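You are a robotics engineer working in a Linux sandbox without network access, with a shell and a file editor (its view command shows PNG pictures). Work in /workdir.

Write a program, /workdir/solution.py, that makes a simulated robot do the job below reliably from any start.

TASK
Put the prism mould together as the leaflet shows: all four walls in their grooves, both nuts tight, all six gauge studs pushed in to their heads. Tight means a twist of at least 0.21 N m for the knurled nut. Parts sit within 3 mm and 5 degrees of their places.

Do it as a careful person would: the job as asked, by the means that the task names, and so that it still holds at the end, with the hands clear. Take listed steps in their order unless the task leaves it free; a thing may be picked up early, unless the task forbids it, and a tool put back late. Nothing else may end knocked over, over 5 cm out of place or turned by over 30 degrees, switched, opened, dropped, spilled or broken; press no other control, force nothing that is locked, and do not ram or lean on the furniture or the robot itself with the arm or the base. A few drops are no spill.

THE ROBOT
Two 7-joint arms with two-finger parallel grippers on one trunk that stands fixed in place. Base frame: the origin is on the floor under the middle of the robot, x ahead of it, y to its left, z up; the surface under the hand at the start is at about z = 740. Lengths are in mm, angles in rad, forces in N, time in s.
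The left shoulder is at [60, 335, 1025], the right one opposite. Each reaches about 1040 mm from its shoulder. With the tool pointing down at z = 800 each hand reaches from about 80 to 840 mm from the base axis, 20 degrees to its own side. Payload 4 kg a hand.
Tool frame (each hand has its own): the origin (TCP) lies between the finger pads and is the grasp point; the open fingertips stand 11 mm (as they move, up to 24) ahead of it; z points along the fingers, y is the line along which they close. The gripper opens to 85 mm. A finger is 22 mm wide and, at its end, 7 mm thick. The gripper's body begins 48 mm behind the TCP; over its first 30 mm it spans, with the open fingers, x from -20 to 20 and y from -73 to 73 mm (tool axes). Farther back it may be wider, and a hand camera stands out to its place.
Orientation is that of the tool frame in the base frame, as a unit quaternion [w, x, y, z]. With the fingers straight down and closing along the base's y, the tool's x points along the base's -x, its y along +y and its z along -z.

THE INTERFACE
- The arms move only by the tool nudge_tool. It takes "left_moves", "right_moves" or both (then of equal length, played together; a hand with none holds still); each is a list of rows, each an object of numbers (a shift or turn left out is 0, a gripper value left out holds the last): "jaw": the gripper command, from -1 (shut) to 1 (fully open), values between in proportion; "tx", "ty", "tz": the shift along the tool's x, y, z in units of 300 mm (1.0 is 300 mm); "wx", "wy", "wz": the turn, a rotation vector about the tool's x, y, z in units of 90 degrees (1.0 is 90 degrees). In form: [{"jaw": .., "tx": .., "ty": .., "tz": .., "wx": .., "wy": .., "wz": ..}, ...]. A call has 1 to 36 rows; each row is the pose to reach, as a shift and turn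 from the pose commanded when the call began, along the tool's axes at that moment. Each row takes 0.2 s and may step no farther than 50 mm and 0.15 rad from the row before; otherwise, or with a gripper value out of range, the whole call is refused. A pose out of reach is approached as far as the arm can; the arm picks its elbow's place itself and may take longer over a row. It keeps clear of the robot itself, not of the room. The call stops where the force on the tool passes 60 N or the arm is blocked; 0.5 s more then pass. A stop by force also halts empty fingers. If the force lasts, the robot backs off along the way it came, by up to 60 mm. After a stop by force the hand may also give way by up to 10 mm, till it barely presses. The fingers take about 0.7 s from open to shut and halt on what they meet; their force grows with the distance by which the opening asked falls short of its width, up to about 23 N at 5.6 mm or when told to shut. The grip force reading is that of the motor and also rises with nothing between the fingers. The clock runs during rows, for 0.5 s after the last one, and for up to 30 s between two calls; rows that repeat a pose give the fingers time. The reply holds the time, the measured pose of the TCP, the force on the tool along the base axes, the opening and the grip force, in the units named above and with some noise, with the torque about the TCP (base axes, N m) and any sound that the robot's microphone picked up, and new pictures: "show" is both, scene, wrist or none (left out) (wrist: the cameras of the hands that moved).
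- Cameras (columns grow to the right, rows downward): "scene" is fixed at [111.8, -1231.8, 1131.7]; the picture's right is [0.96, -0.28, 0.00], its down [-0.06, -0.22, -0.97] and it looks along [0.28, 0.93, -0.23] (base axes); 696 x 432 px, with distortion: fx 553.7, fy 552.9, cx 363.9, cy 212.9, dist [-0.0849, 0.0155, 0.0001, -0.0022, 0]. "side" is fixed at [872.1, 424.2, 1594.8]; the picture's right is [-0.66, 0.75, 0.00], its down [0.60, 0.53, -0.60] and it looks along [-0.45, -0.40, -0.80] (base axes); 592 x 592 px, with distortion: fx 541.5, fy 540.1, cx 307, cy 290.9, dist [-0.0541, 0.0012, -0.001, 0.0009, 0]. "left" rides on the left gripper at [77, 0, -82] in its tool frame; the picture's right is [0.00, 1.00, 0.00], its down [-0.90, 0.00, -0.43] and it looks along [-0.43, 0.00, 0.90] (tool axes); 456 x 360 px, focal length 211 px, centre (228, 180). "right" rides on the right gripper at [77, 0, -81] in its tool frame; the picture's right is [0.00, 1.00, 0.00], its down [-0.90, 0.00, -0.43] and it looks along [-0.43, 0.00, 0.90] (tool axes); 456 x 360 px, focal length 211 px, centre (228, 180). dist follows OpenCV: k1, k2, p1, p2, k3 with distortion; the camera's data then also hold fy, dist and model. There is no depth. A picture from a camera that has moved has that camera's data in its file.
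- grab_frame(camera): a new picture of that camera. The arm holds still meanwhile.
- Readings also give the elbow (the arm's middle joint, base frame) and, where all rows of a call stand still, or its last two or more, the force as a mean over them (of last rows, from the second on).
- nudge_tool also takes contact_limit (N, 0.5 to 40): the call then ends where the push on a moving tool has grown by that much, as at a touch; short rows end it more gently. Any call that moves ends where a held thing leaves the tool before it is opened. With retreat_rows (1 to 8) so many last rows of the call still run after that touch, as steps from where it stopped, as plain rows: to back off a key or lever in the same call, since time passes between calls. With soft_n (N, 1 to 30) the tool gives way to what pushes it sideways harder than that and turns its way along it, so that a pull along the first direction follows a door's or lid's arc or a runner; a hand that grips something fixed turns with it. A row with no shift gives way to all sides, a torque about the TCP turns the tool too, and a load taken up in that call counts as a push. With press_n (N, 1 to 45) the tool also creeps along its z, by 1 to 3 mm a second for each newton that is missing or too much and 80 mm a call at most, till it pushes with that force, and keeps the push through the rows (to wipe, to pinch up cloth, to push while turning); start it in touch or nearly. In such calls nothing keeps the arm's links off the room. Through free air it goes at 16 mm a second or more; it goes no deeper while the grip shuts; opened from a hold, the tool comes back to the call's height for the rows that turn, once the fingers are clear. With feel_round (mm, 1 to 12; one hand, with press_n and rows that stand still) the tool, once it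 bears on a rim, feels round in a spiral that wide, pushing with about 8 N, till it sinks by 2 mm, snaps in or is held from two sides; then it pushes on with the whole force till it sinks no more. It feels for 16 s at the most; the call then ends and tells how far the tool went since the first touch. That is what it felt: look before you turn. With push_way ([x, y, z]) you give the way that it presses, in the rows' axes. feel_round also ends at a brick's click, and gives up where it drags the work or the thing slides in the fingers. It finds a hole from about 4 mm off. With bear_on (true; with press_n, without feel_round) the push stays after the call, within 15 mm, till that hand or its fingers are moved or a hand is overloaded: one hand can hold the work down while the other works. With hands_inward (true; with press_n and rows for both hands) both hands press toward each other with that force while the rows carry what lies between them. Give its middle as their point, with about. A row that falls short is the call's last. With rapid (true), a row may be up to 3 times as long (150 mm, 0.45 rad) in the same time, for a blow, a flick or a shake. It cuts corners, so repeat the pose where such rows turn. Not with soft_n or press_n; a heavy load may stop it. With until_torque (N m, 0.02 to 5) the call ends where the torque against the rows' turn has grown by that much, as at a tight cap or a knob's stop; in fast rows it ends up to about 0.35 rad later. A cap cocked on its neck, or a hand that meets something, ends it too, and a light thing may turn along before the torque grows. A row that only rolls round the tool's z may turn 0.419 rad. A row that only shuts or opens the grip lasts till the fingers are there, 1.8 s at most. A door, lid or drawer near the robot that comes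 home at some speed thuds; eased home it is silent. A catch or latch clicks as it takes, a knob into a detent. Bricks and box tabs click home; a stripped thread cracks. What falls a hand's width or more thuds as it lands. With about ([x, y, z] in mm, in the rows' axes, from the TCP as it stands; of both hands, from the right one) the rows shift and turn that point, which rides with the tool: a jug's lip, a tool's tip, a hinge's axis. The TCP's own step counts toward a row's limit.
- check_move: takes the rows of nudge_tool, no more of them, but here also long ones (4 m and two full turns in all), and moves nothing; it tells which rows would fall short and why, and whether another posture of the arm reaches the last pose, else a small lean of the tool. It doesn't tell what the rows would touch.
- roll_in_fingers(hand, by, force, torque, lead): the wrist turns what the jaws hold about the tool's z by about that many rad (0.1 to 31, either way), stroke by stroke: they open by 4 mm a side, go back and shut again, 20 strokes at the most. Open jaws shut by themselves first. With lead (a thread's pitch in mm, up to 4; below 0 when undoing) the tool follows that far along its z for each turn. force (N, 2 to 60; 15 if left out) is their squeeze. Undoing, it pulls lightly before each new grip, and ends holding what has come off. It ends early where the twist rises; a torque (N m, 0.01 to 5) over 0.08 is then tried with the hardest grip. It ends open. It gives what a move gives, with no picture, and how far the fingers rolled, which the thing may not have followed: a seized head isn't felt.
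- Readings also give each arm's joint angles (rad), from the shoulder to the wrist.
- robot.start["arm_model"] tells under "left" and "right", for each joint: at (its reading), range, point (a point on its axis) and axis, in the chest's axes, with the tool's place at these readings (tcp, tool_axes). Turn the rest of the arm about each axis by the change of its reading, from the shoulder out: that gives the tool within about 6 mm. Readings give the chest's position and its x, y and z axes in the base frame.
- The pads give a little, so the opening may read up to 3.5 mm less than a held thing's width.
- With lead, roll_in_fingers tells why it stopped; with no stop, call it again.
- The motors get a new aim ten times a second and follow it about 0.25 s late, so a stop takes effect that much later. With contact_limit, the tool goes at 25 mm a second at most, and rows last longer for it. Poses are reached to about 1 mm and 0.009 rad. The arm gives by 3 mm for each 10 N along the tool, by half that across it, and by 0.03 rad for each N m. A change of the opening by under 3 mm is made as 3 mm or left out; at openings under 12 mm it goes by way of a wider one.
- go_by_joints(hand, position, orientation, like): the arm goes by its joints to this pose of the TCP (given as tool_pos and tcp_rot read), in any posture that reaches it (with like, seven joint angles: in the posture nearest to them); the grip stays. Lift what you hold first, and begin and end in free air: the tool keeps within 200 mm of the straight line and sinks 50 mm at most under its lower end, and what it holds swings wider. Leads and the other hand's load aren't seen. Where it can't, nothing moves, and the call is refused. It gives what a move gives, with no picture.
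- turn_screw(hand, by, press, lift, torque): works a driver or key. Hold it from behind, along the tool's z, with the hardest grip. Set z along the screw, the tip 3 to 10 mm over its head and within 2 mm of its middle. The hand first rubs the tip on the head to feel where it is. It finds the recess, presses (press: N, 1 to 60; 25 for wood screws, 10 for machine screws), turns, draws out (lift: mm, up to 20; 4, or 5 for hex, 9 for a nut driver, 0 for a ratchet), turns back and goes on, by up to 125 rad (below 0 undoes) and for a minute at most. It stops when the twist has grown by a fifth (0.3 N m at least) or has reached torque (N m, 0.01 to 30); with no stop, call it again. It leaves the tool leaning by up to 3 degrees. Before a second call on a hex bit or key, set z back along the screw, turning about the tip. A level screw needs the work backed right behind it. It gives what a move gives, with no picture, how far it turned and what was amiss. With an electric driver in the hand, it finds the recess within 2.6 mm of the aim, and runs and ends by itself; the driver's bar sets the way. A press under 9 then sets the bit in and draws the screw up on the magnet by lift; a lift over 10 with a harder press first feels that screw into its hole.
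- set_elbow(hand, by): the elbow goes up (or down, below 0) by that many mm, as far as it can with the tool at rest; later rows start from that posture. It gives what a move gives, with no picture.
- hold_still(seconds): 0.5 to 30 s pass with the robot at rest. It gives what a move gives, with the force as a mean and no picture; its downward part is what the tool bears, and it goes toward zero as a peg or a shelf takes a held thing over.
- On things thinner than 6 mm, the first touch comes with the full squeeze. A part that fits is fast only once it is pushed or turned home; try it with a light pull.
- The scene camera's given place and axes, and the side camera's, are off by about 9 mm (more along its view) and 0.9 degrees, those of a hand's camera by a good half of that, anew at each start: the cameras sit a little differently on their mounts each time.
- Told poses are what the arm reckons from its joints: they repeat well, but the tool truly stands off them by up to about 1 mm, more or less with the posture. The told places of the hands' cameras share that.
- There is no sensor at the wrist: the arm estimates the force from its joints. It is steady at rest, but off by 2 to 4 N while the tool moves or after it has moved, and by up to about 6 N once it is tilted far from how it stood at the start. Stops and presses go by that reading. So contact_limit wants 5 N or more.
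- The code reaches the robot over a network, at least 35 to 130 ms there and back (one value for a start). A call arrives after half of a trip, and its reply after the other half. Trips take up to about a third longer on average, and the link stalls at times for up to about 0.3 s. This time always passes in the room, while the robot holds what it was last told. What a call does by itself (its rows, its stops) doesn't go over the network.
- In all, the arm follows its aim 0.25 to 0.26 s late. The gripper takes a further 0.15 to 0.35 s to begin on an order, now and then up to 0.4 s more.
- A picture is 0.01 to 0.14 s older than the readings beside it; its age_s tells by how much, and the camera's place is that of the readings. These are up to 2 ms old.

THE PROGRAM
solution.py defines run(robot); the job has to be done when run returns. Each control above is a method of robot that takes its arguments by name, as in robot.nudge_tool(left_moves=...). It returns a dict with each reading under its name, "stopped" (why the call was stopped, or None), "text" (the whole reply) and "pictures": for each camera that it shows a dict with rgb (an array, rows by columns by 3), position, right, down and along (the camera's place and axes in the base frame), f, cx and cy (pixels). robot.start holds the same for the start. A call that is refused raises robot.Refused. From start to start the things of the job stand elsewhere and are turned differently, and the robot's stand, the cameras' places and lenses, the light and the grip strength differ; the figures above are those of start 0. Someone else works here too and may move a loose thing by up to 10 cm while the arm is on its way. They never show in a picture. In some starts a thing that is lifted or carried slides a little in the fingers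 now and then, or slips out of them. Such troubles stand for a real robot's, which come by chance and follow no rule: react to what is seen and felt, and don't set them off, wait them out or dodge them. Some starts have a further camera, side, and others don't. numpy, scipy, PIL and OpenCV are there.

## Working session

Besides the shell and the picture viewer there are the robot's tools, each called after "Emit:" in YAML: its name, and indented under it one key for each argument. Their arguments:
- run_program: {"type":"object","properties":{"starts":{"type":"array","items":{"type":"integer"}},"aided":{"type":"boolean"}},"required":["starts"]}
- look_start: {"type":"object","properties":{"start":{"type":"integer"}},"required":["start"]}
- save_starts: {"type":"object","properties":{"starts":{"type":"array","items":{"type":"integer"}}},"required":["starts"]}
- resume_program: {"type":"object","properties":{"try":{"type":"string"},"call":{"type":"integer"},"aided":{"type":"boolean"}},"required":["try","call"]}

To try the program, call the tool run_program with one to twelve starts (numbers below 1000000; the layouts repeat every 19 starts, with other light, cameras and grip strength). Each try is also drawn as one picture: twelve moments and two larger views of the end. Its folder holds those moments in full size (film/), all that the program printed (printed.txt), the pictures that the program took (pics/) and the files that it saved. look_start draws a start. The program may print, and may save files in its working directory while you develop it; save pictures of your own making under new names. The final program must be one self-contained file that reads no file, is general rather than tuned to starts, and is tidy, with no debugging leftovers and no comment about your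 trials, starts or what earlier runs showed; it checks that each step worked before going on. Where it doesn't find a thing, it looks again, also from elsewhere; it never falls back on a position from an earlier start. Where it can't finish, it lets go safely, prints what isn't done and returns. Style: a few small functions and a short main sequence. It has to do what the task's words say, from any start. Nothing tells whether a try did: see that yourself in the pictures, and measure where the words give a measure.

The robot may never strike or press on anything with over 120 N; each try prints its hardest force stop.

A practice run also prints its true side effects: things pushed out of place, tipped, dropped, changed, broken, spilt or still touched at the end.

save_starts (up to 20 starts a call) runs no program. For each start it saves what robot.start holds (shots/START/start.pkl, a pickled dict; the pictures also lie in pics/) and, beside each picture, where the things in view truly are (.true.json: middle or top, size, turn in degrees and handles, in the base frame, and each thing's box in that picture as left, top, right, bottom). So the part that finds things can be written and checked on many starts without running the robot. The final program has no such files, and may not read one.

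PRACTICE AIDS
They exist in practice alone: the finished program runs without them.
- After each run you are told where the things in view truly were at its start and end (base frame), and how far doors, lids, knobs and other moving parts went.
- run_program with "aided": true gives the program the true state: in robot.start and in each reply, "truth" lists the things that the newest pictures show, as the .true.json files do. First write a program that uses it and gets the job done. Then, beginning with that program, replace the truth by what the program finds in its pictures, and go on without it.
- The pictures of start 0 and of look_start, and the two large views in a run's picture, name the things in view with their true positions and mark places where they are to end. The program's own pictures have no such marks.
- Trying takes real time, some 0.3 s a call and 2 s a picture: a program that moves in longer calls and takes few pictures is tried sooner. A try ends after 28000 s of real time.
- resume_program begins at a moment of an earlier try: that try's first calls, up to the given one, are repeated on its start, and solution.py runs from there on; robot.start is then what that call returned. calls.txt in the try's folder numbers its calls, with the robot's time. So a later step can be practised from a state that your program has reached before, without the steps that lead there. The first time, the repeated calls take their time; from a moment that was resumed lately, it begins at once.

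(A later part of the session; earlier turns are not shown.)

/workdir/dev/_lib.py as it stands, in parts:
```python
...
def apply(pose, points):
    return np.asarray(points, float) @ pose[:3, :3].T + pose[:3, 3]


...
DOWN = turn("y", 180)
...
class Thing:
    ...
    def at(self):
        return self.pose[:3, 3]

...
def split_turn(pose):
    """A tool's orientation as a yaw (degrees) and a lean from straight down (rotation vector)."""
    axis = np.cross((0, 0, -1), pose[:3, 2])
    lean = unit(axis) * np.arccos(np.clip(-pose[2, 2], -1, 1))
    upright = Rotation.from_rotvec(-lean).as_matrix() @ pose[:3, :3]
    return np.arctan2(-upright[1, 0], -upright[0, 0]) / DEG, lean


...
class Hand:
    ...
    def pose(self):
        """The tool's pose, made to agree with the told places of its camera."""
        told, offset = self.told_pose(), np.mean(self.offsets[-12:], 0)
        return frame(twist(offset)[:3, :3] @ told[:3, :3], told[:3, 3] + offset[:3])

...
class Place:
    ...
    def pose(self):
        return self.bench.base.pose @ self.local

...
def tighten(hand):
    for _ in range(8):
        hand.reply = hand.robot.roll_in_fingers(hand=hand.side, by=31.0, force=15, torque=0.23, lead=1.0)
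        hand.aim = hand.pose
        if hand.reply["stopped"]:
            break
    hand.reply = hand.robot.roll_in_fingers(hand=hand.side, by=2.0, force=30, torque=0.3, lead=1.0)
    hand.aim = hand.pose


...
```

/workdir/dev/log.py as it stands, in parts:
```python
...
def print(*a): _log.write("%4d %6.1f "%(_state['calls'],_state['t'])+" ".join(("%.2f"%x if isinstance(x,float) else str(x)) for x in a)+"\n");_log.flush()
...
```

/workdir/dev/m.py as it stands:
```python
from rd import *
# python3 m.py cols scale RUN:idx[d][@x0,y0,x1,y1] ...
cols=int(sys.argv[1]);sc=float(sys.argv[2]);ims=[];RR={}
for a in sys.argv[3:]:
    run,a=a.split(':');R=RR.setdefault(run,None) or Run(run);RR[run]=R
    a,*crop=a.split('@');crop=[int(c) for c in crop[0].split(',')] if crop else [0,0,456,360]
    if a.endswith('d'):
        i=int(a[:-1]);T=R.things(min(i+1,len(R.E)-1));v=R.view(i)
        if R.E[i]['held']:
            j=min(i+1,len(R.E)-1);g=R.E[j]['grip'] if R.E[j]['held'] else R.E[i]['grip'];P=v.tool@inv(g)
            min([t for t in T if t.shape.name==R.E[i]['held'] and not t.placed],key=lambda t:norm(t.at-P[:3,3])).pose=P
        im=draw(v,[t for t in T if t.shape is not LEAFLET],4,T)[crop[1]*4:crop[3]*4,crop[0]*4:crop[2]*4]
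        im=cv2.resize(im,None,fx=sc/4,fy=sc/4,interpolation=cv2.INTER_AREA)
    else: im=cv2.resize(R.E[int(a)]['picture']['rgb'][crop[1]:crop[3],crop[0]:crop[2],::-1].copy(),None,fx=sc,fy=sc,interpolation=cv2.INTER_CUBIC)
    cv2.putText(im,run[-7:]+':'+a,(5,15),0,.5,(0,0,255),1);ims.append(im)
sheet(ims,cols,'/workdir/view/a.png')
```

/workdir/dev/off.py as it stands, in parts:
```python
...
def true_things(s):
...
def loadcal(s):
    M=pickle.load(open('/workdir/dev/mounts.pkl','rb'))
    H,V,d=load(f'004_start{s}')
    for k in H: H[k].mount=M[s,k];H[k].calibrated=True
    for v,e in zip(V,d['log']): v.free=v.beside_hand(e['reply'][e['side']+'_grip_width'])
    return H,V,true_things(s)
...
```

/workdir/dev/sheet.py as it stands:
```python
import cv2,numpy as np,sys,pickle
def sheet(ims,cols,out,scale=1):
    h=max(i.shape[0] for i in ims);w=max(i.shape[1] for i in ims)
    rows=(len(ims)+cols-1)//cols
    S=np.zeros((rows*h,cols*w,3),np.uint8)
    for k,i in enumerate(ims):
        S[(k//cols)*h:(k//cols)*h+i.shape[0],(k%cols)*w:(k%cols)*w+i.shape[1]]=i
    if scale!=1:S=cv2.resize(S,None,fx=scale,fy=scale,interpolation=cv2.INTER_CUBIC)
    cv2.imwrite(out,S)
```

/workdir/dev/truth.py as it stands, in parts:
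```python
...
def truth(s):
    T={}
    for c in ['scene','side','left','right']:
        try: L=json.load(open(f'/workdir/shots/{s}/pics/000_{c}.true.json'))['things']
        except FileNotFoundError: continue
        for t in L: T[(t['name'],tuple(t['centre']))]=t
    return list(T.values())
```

```bash
cd /workdir
cd dev; python3 m.py 4 3 011_start14:38d@150,90,300,240 011_start14:40@150,130,300,280 011_start14:41d@150,130,300,280 011_start14:42@150,130,300,280 011_start14:43@150,130,300,280 011_start14:44@150,130,300,280 011_start14:45@150,130,300,280 011_start14:47@150,130,300,280 011_start14:48d@150,130,300,280 011_start14:49d@150,130,300,280 011_start14:52@150,130,300,280 011_start14:53d@150,130,300,280
```

```text
(no output)
```

View /workdir/view/a.png

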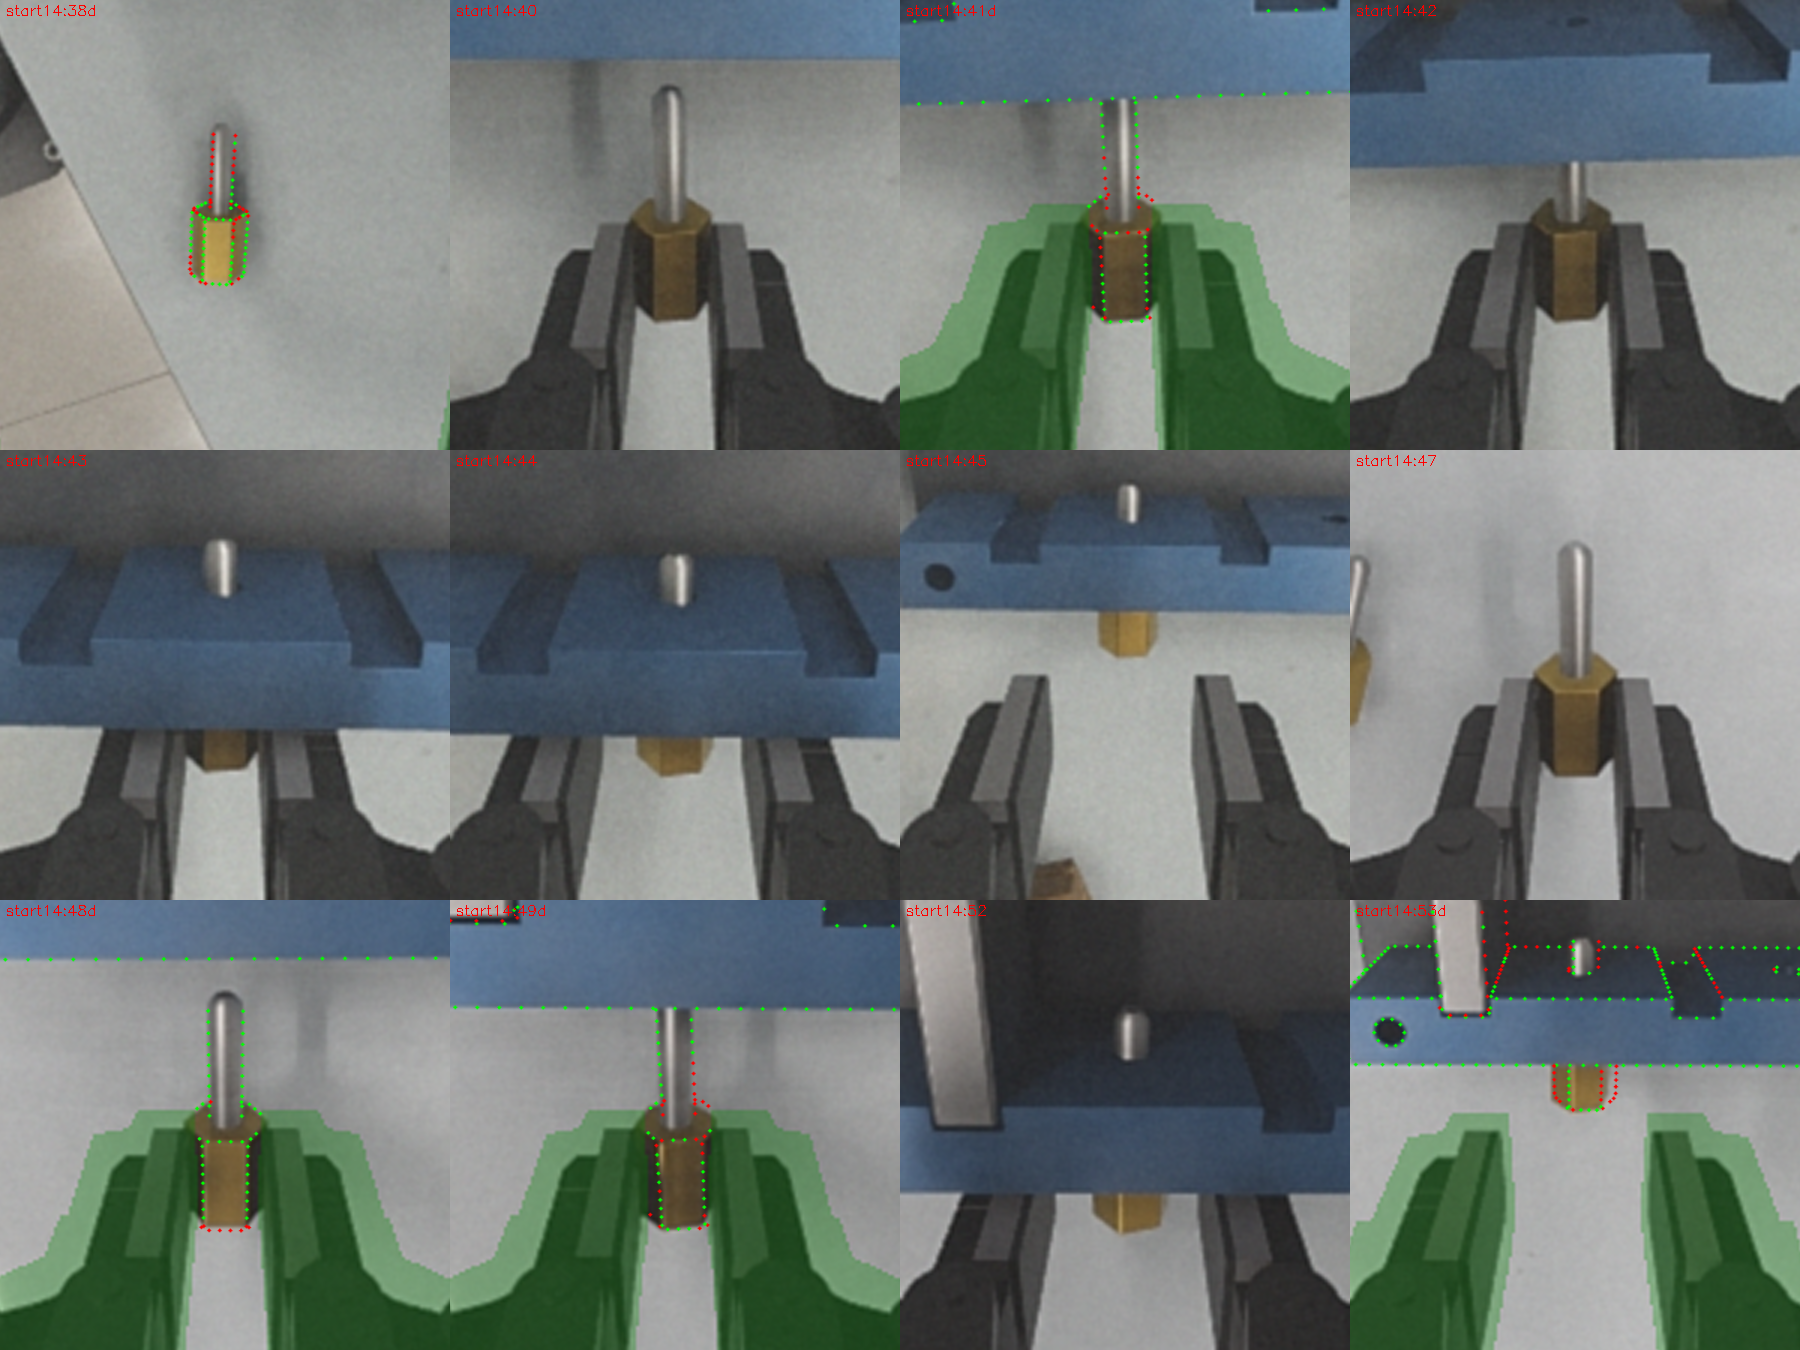

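```bash
cd /workdir/dev && cat truth.py && cat > e2.py <<'E'
from off import *
H,V,T=loadcal(0)
for s in range(19):
    T=true_things(s);B=T[0];L=[t for t in truth(s) if 'leaf' in t['name']]
    def span(p,z): return min(norm(np.r_[p[:2],z+309.5]-h.shoulder) for h in H.values())
    far=[(t.shape.name[-4:],t.at[:2].astype(int).tolist(),int(span(t.at,t.at[2]+20))) for t in T[1:] if span(t.at,t.at[2]+20)>700]
    nuts=[int(span(apply(B.pose,(k*92,-k*88,0)),830)) for k in(1,-1)]
    studs=[int(span(apply(B.pose,(x,k*140,0)),794)) for k in(1,-1) for x in(-50,0,50)]
    print(s,B.at[:2],int(split_turn(B.pose@DOWN)[0]),'nuts',nuts,'studs',max(studs),far,[(l['centre'][:2],l['yaw']) for l in L], 'nearest',int(min(t.at[0] for t in T)),'y',int(min(t.at[1] for t in T)),int(max(t.at[1] for t in T)))
E
python3 e2.py
```

```text
import json,pickle,numpy as np
def truth(s):
    T={}
    for c in ['scene','side','left','right']:
        try: L=json.load(open(f'/workdir/shots/{s}/pics/000_{c}.true.json'))['things']
        except FileNotFoundError: continue
        for t in L: T[(t['name'],tuple(t['centre']))]=t
    return list(T.values())
0 [492. -17.] 2 nuts [589, 445] studs 527 [] [] nearest 357 y -456 327
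1 [565.  91.] 13 nuts [697, 449] studs 664 [] [] nearest 360 y -253 524
2 [698. 124.] -82 nuts [655, 729] studs 823 [('wall', [811, 382], 755), ('stud', [761, -56], 759)] [] nearest 455 y -341 420
3 [543. 114.] 174 nuts [435, 659] studs 608 [] [] nearest 380 y -282 524
4 [534. -59.] -179 nuts [502, 611] studs 585 [] [] nearest 362 y -461 335
5 [598.  56.] 177 nuts [501, 704] studs 638 [('wall', [831, 393], 776), ('nut', [750, -190], 709)] [] nearest 461 y -284 438
6 [505.  27.] -156 nuts [435, 660] studs 611 [('nut', [725, -106], 707), ('nut', [714, -44], 720)] [] nearest 376 y -327 445
7 [649.  -2.] 99 nuts [710, 578] studs 802 [('wall', [773, 313], 716)] [] nearest 421 y -387 313
8 [640. -39.] 0 nuts [715, 577] studs 677 [('wall', [842, 330], 784), ('nut', [862, -438], 813), ('nut', [752, -196], 710)] [] nearest 468 y -438 330
9 [491. -19.] -4 nuts [576, 447] studs 542 [] [([798.0, -103.0], -89.0)] nearest 313 y -380 347
10 [419.  -1.] 3 nuts [534, 382] studs 469 [] [] nearest 312 y -478 331
11 [586.  86.] 0 nuts [713, 477] studs 648 [('nut', [748, 148], 715)] [] nearest 412 y -272 445
12 [612. 142.] -1 nuts [711, 487] studs 691 [('late', [712, -62], 712)] [] nearest 401 y -229 453
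13 [569.  -7.] 107 nuts [621, 515] studs 738 [] [] nearest 352 y -476 316
14 [525.  36.] 0 nuts [637, 444] studs 572 [('late', [741, -12], 758)] [] nearest 401 y -338 369
15 [549. -84.] 0 nuts [616, 529] studs 612 [] [] nearest 357 y -451 302
16 [611.  23.] -175 nuts [521, 718] studs 659 [] [] nearest 352 y -404 360
17 [487. 127.] -167 nuts [367, 613] studs 612 [] [] nearest 367 y -245 528
18 [498. -27.] 67 nuts [647, 429] studs 665 [] [] nearest 358 y -389 347
```

```bash
cd /workdir && for s in 3 4 14; do grep -E "roll_in|gripped 2[78]" runs/008_start$s/dbg.txt | sed -e "s/{'hand': //; s/'lead': 1.0}//; s/roll_in_fingers//" | cut -c1-250; echo; done; grep -h "" runs/007_start4/dbg.txt runs/006_start4/dbg.txt 2>/dev/null | cut -c1-200 | head -50
```

```text
  92  266.6 gripped 27.20 40.1 [-0.27 -0.17 0.09 | -0.02 -0.12 0.01]
 104  353.2   >  'right', 'by': 31.0, 'force': 15, 'torque': 0.23,  [625.   16.9 825. ] F [-1.6 -0.1  0.2] M [ 0.11 -0.23  0.09] 41.20 fingers rolled: 15.533 / strokes: 6
 105  426.3   >  'right', 'by': 31.0, 'force': 15, 'torque': 0.23,  [625.4  16.9 822.7] F [-1.6 -0.3  0.3] M [ 0.21 -0.27  0.06] 41.20 fingers rolled: 15.708 / strokes: 6
 106  476.9   >  'right', 'by': 31.0, 'force': 15, 'torque': 0.23,  [624.7  16.5 821.8] F [-0.6  0.7 -0.3] M [ 0.11 -0.09 -0.01] 41.20 fingers rolled: 6.51 / strokes: 5 / stopped: the twist at the wrist rose to the torque asked for
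 107  488.9   >  'right', 'by': 2.0, 'force': 30, 'torque': 0.3,  [624.4  16.6 822. ] F [-0.1 -0.7  0. ] M [ 0.28 -0.05 -0.11] 41.20 fingers rolled: 0.017 / strokes: 2 / stopped: the twist at the wrist rose to the torque asked for
 117  507.4 gripped 27.60 39.9 [0.19 0.10 -0.50 | 0.00 0.34 -0.13]
 130  602.4   >  'right', 'by': 31.0, 'force': 15, 'torque': 0.23,  [461.3 212.1 825. ] F [-1.4 -0.2  0.6] M [ 0.13 -0.17  0.02] 41.20 fingers rolled: 17.628 / strokes: 6
 131  674.6   >  'right', 'by': 31.0, 'force': 15, 'torque': 0.23,  [461.8 212.  822.7] F [-1.7  1.4  0.1] M [-0.13 -0.27 -0.01] 41.20 fingers rolled: 15.708 / strokes: 6
 132  713.3   >  'right', 'by': 31.0, 'force': 15, 'torque': 0.23,  [461.6 212.3 821.7] F [-2.  -1.7 -1.8] M [ 0.42 -0.41 -0.02] 41.20 fingers rolled: 4.276 / strokes: 4 / stopped: the twist at the wrist rose to the torque asked for
 133  725.7   >  'right', 'by': 2.0, 'force': 30, 'torque': 0.3,  [461.6 212.2 821.7] F [-0.4  0.3 -2.4] M [ 0.26 -0.06 -0.07] 41.20 fingers rolled: 0.035 / strokes: 2 / stopped: the twist at the wrist rose to the torque asked for

  92  265.8 gripped 27.90 22.7 [0.07 0.17 0.56 | 0.28 0.05 -0.02]
 104  353.3   >  'right', 'by': 31.0, 'force': 15, 'torque': 0.23,  [ 627.9 -144.8  823.4] F [-0.3  2.6 -2.2] M [-0.44 -0.08  0.12] 42.80 fingers rolled: 15.184 / strokes: 6
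 105  412.5   >  'right', 'by': 31.0, 'force': 15, 'torque': 0.23,  [ 627.6 -144.8  821.1] F [2.4 0.4 0.9] M [-0.18  0.28  0.09] 41.20 fingers rolled: 12.566 / strokes: 5
 106  477.5   >  'right', 'by': 31.0, 'force': 15, 'torque': 0.23,  [ 628.4 -144.6  818.9] F [ 0.6  0.4 -2.8] M [-0.11  0.13  0.13] 41.20 fingers rolled: 10.105 / strokes: 6 / stopped: the twist at the wrist rose to the torque asked for
 107  490.1   >  'right', 'by': 2.0, 'force': 30, 'torque': 0.3,  [ 628.3 -144.6  818.9] F [ 0.8  1.8 -1.5] M [-0.34  0.22  0.07] 41.20 fingers rolled: 0.035 / strokes: 2 / stopped: the twist at the wrist rose to the torque asked for
 117  509.5 gripped 27.90 22.7 [0.57 0.38 -0.44 | 0.09 0.00 -0.16]
 130  606.0   >  'right', 'by': 31.0, 'force': 15, 'torque': 0.23,  [440.2  26.7 824.4] F [-0.7  1.9  0.3] M [-0.36 -0.17  0.03] 42.00 fingers rolled: 17.977 / strokes: 6
 131  665.8   >  'right', 'by': 31.0, 'force': 15, 'torque': 0.23,  [439.6  26.7 822.8] F [ 1.4  2.4 -0.7] M [-0.42  0.2   0.07] 42.00 fingers rolled: 13.265 / strokes: 5
 132  717.6   >  'right', 'by': 31.0, 'force': 15, 'torque': 0.23,  [440.   26.2 821.5] F [-0.5  0.9 -0.1] M [-0.31 -0.02  0.03] 42.40 fingers rolled: 6.51 / strokes: 5 / stopped: the twist at the wrist rose to the torque asked for
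 133  735.8   >  'right', 'by': 2.0, 'force': 30, 'torque': 0.3,  [438.8  24.5 821.3] F [-0.1  2.1 -0.1] M [-0.39  0.    0.05] 41.20 fingers rolled: 2.007 / strokes: 3

  89  246.3 gripped 27.30 24.9 [-0.13 0.15 0.74 | -0.23 -0.11 -0.08]
 102  340.2   >  'right', 'by': 31.0, 'force': 15, 'torque': 0.23,  [433.  124.1 822.6] F [-0.3  0.5  2.2] M [0.07 0.   0.17] 41.20 fingers rolled: 17.977 / strokes: 6
 103  399.4   >  'right', 'by': 31.0, 'force': 15, 'torque': 0.23,  [432.9 124.5 821.7] F [-0.3  0.1  0.9] M [ 0.09 -0.05  0.01] 41.20 fingers rolled: 12.566 / strokes: 5
 104  450.9   >  'right', 'by': 31.0, 'force': 15, 'torque': 0.23,  [433.7 123.9 820.8] F [-1.7  0.3  0.5] M [ 0.08 -0.23 -0.01] 41.50 fingers rolled: 7.4 / strokes: 5 / stopped: the twist at the wrist rose to the torque asked for
 105  463.3   >  'right', 'by': 2.0, 'force': 30, 'torque': 0.3,  [433.  123.9 820.8] F [-0.1  0.7  1.9] M [0.05 0.   0.01] 41.50 fingers rolled: 0.017 / strokes: 2 / stopped: the twist at the wrist rose to the torque asked for
 115  482.0 gripped 27.50 24.5 [0.11 0.05 0.46 | -0.12 -0.03 -0.07]
 127  567.3   >  'right', 'by': 31.0, 'force': 15, 'torque': 0.23,  [617.8 -51.5 822.7] F [-1.6 -0.1  1.4] M [ 0.12 -0.16  0.06] 41.20 fingers rolled: 15.184 / strokes: 6
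 128  639.6   >  'right', 'by': 31.0, 'force': 15, 'torque': 0.23,  [618.1 -51.5 821.1] F [-0.8  0.   0.3] M [ 0.16 -0.04  0.09] 41.20 fingers rolled: 15.708 / strokes: 6
 129  691.0   >  'right', 'by': 31.0, 'force': 15, 'torque': 0.23,  [617.6 -51.7 819.5] F [-1.6  0.8  2. ] M [-0.02 -0.17  0.08] 41.20 fingers rolled: 6.946 / strokes: 5 / stopped: the twist at the wrist rose to the torque asked for
 130  716.6   >  'right', 'by': 2.0, 'force': 30, 'torque': 0.3,  [617.5 -51.7 819. ] F [-2.6  0.9  0.3] M [-0.01 -0.31  0.03] 41.50 fingers rolled: 1.588 / strokes: 4 / stopped: the twist at the wrist rose to the torque asked for

   0    0.0 0 526.60 [ 627.7 -144.9  824.3] -1.24 F [0.1 1.7 0.4] M [-0.46  0.02  0.09] 41.60 0.10 None []
   0    0.0 back 527.60 [ 627.6 -144.7  824.1] -1.16 F [ 1.   3.8 -0.4] M [-0.75  0.13  0.01] 41.60 0.00 None []
   0    0.0 back 528.50 [ 627.9 -145.   824. ] -1.07 F [1.2 1.2 0.2] M [-0.23  0.2   0.06] 41.60 0.00 None []
   0    0.0 back 529.30 [ 627.6 -144.8  824.7] -0.99 F [1.1 0.7 0.1] M [-0.17  0.13  0.12] 41.60 0.10 None []
   0    0.0 back 530.20 [ 627.7 -145.7  824.4] -0.90 F [ 0.9  1.2 -0.2] M [-0.26  0.19  0.05] 41.60 0.30 None []
   0    0.0 free 531.10 [ 627.9 -145.1  823.8] -0.94 F [ 1.   2.9 -1.6] M [-0.46  0.2   0.09] 41.60 0.00 None []
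   0    0.0 free 532.00 [ 628.1 -144.9  824.2] -0.99 F [-0.9  4.  -1.3] M [-0.63 -0.08  0.08] 41.60 0.00 None []
   0    0.0 free 532.80 [ 628.1 -145.   824.1] -1.03 F [-0.7  2.8  0.1] M [-0.46  0.    0.07] 41.60 0.00 None []
   0    0.0 free 533.70 [ 628.1 -145.1  824.1] -1.07 F [-0.5  1.5  0.1] M [-0.29  0.    0.06] 41.60 0.20 None []
   0    0.0 shut 535.40 [ 628.2 -145.   824. ] -1.08 F [ 1.4  3.2 -0.9] M [-0.45  0.05  0.11] 27.90 22.80 None []
   0    0.0 grip 536.20 [ 628.3 -145.1  824. ] -1.09 F [ 0.   1.3 -0.5] M [-0.32  0.13  0.18] 27.90 22.70 None []
   0    0.0 grip 537.00 [ 628.2 -145.   824. ] -1.11 F [-0.4  1.9 -1.1] M [-0.4  -0.03  0.21] 27.90 23.00 None []
   0    0.0 grip 537.90 [ 628.1 -144.9  824. ] -1.12 F [-0.5  0.9 -0.8] M [-0.28  0.02  0.18] 27.90 22.30 None []
   0    0.0 grip 538.80 [ 628.1 -144.9  824. ] -1.14 F [-0.7  1.   1.8] M [-0.31  0.06  0.12] 27.50 22.60 None []
   0    0.0 grip 539.60 [ 628.1 -144.9  824. ] -1.16 F [-0.7  0.6  0.3] M [-0.24 -0.01  0.17] 27.50 23.00 None []
   0    0.0 grip 540.50 [ 628.1 -145.   824. ] -1.18 F [-1.   0.7  0.4] M [-0.22 -0.02  0.13] 27.50 23.50 None []
   0    0.0 grip 541.40 [ 628.1 -145.2  824. ] -1.26 F [-1.9  1.9 -0.2] M [-0.49 -0.19  0.15] 27.30 22.40 None []
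   0    0.0 grip 542.20 [ 627.9 -144.8  824. ] -1.34 F [ 2.1  2.4 -0.5] M [-0.49  0.31  0.33] 27.50 22.70 None []
   0    0.0 grip 543.10 [ 627.9 -144.8  824. ] -1.43 F [-0.9  2.1  0.3] M [-0.45 -0.15  0.36] 27.90 23.00 None []
   0    0.0 grip 544.00 [ 627.9 -144.8  824. ] -1.52 F [-0.1  1.3 -1.2] M [-0.29 -0.06  0.24] 27.90 22.80 None []
   0    0.0 grip 544.80 [ 627.8 -144.8  824. ] -1.60 F [-0.8  2.4 -2.4] M [-0.43 -0.22  0.18] 27.50 22.70 None []
   0    0.0 grip 545.70 [ 627.9 -145.   824. ] -1.69 F [-0.5 -0.3 -0.3] M [-0.12 -0.06  0.07] 27.30 23.20 None []
   0    0.0 grip 546.60 [ 627.7 -145.5  823.9] -1.76 F [-1.6  1.2 -1. ] M [-0.45 -0.19  0.36] 27.30 23.10 None []
   0    0.0 grip 548.20 [ 627.7 -144.4  823.9] -1.86 F [1.1 4.8 0.4] M [-0.3  -0.07  0.2 ] 27.50 22.80 None []
   0    0.0 open 550.40 [ 627.7 -144.9  824. ] -1.86 F [-1.6  2.3 -0.7] M [-0.42 -0.28  0.08] 38.00 0.10 None []
   0    0.0 back 551.90 [ 628.3 -145.3  824.1] -1.37 F [ 1.4  1.5 -0.2] M [-0.42  0.23  0.12] 38.00 0.00 None []
   0    0.0 roll0.22 564.20 [ 628.1 -144.9  823.8] -1.59 F [-1.2  0.7 -0.9] M [-0.24 -0.09  0.14] 42.40 0.00 the twist at the wrist rose to the torque asked for ['fingers rolled: 0.035', 'strokes: 2',
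   0    0.0 roll0.26 585.10 [ 628.2 -144.3  823.5] -2.22 F [-0.2  1.7 -0.3] M [-0.35 -0.06  0.08] 40.70 0.10 None ['fingers rolled: 3.002', 'strokes: 3']
   0    0.0 shut 586.60 [ 628.2 -144.3  823.5] -2.22 F [-0.6  1.4  1.5] M [-0.34  0.01  0.08] 27.50 23.00 None []
   0    0.0 until0.15 588.60 [ 628.3 -144.3  823.4] -2.35 F [0.3 0.7 0.4] M [-0.29  0.05  0.  ] 27.30 23.00 stopped in row 7 (right hand): the torque grew by the amount asked; the commanded pose is no
   0    0.0 open 590.10 [ 628.3 -144.3  823.5] -2.35 F [0.5 0.8 0.4] M [-0.28  0.02  0.03] 38.40 0.10 None []
   0    0.0 shut 591.50 [ 628.3 -144.3  823.5] -2.34 F [0.1 1.2 1.2] M [-0.31 -0.11  0.03] 26.90 22.70 None []
   0    0.0 until0.22 592.60 [ 628.3 -144.3  823.5] -2.36 F [ 0.1  1.5 -1.2] M [-0.3  -0.09 -0.06] 27.30 22.90 stopped in row 3 (right hand): the torque grew by the amount asked; the commanded pose is
   0    0.0 open 594.10 [ 628.3 -144.3  823.5] -2.36 F [-0.2  1.3 -1.1] M [-0.32 -0.12  0.05] 38.40 0.00 None []
   0    0.0 shut 595.50 [ 628.4 -144.3  823.6] -2.36 F [ 0.6  1.4 -1.2] M [-0.23 -0.01  0.02] 27.30 22.70 None []
   0    0.0 until0.30 596.90 [ 628.4 -144.4  823.6] -2.40 F [0.  0.4 0.9] M [-0.21 -0.1   0.08] 27.30 23.00 stopped in row 3 (right hand): the torque grew by the amount asked; the commanded pose is no
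   0    0.0 open 598.30 [ 628.4 -144.4  823.6] -2.40 F [-0.3  0.5  0.9] M [-0.2  -0.11  0.1 ] 38.90 0.00 None []
   0    0.0 shut 599.90 [ 628.4 -144.4  823.6] -2.40 F [0.  0.3 0.9] M [-0.13 -0.06  0.11] 27.30 23.30 None []
   0    0.0 True ['stopped', 'text', 'time', 'left_tool_pos', 'left_tcp_rot', 'left_ft_force', 'left_mean force', 'left_moment', 'left_grip_width', 'left_gripper_force', 'left_joint angles', 'left_elb
   0    0.0 : [[1.0, 0.0, 0.0], [0.0, 1.0, 0.0], [0.0, 0.0, 1.0]]
fingers rolled: 5.445
strokes: 10 ['time: 606.0', 'fingers rolled: 5.445', 'strokes: 10'] None 606.00 ['right_elbow', 'chest position', 'chest axes', 'fingers rolled', 'strokes', 'pictures']
```

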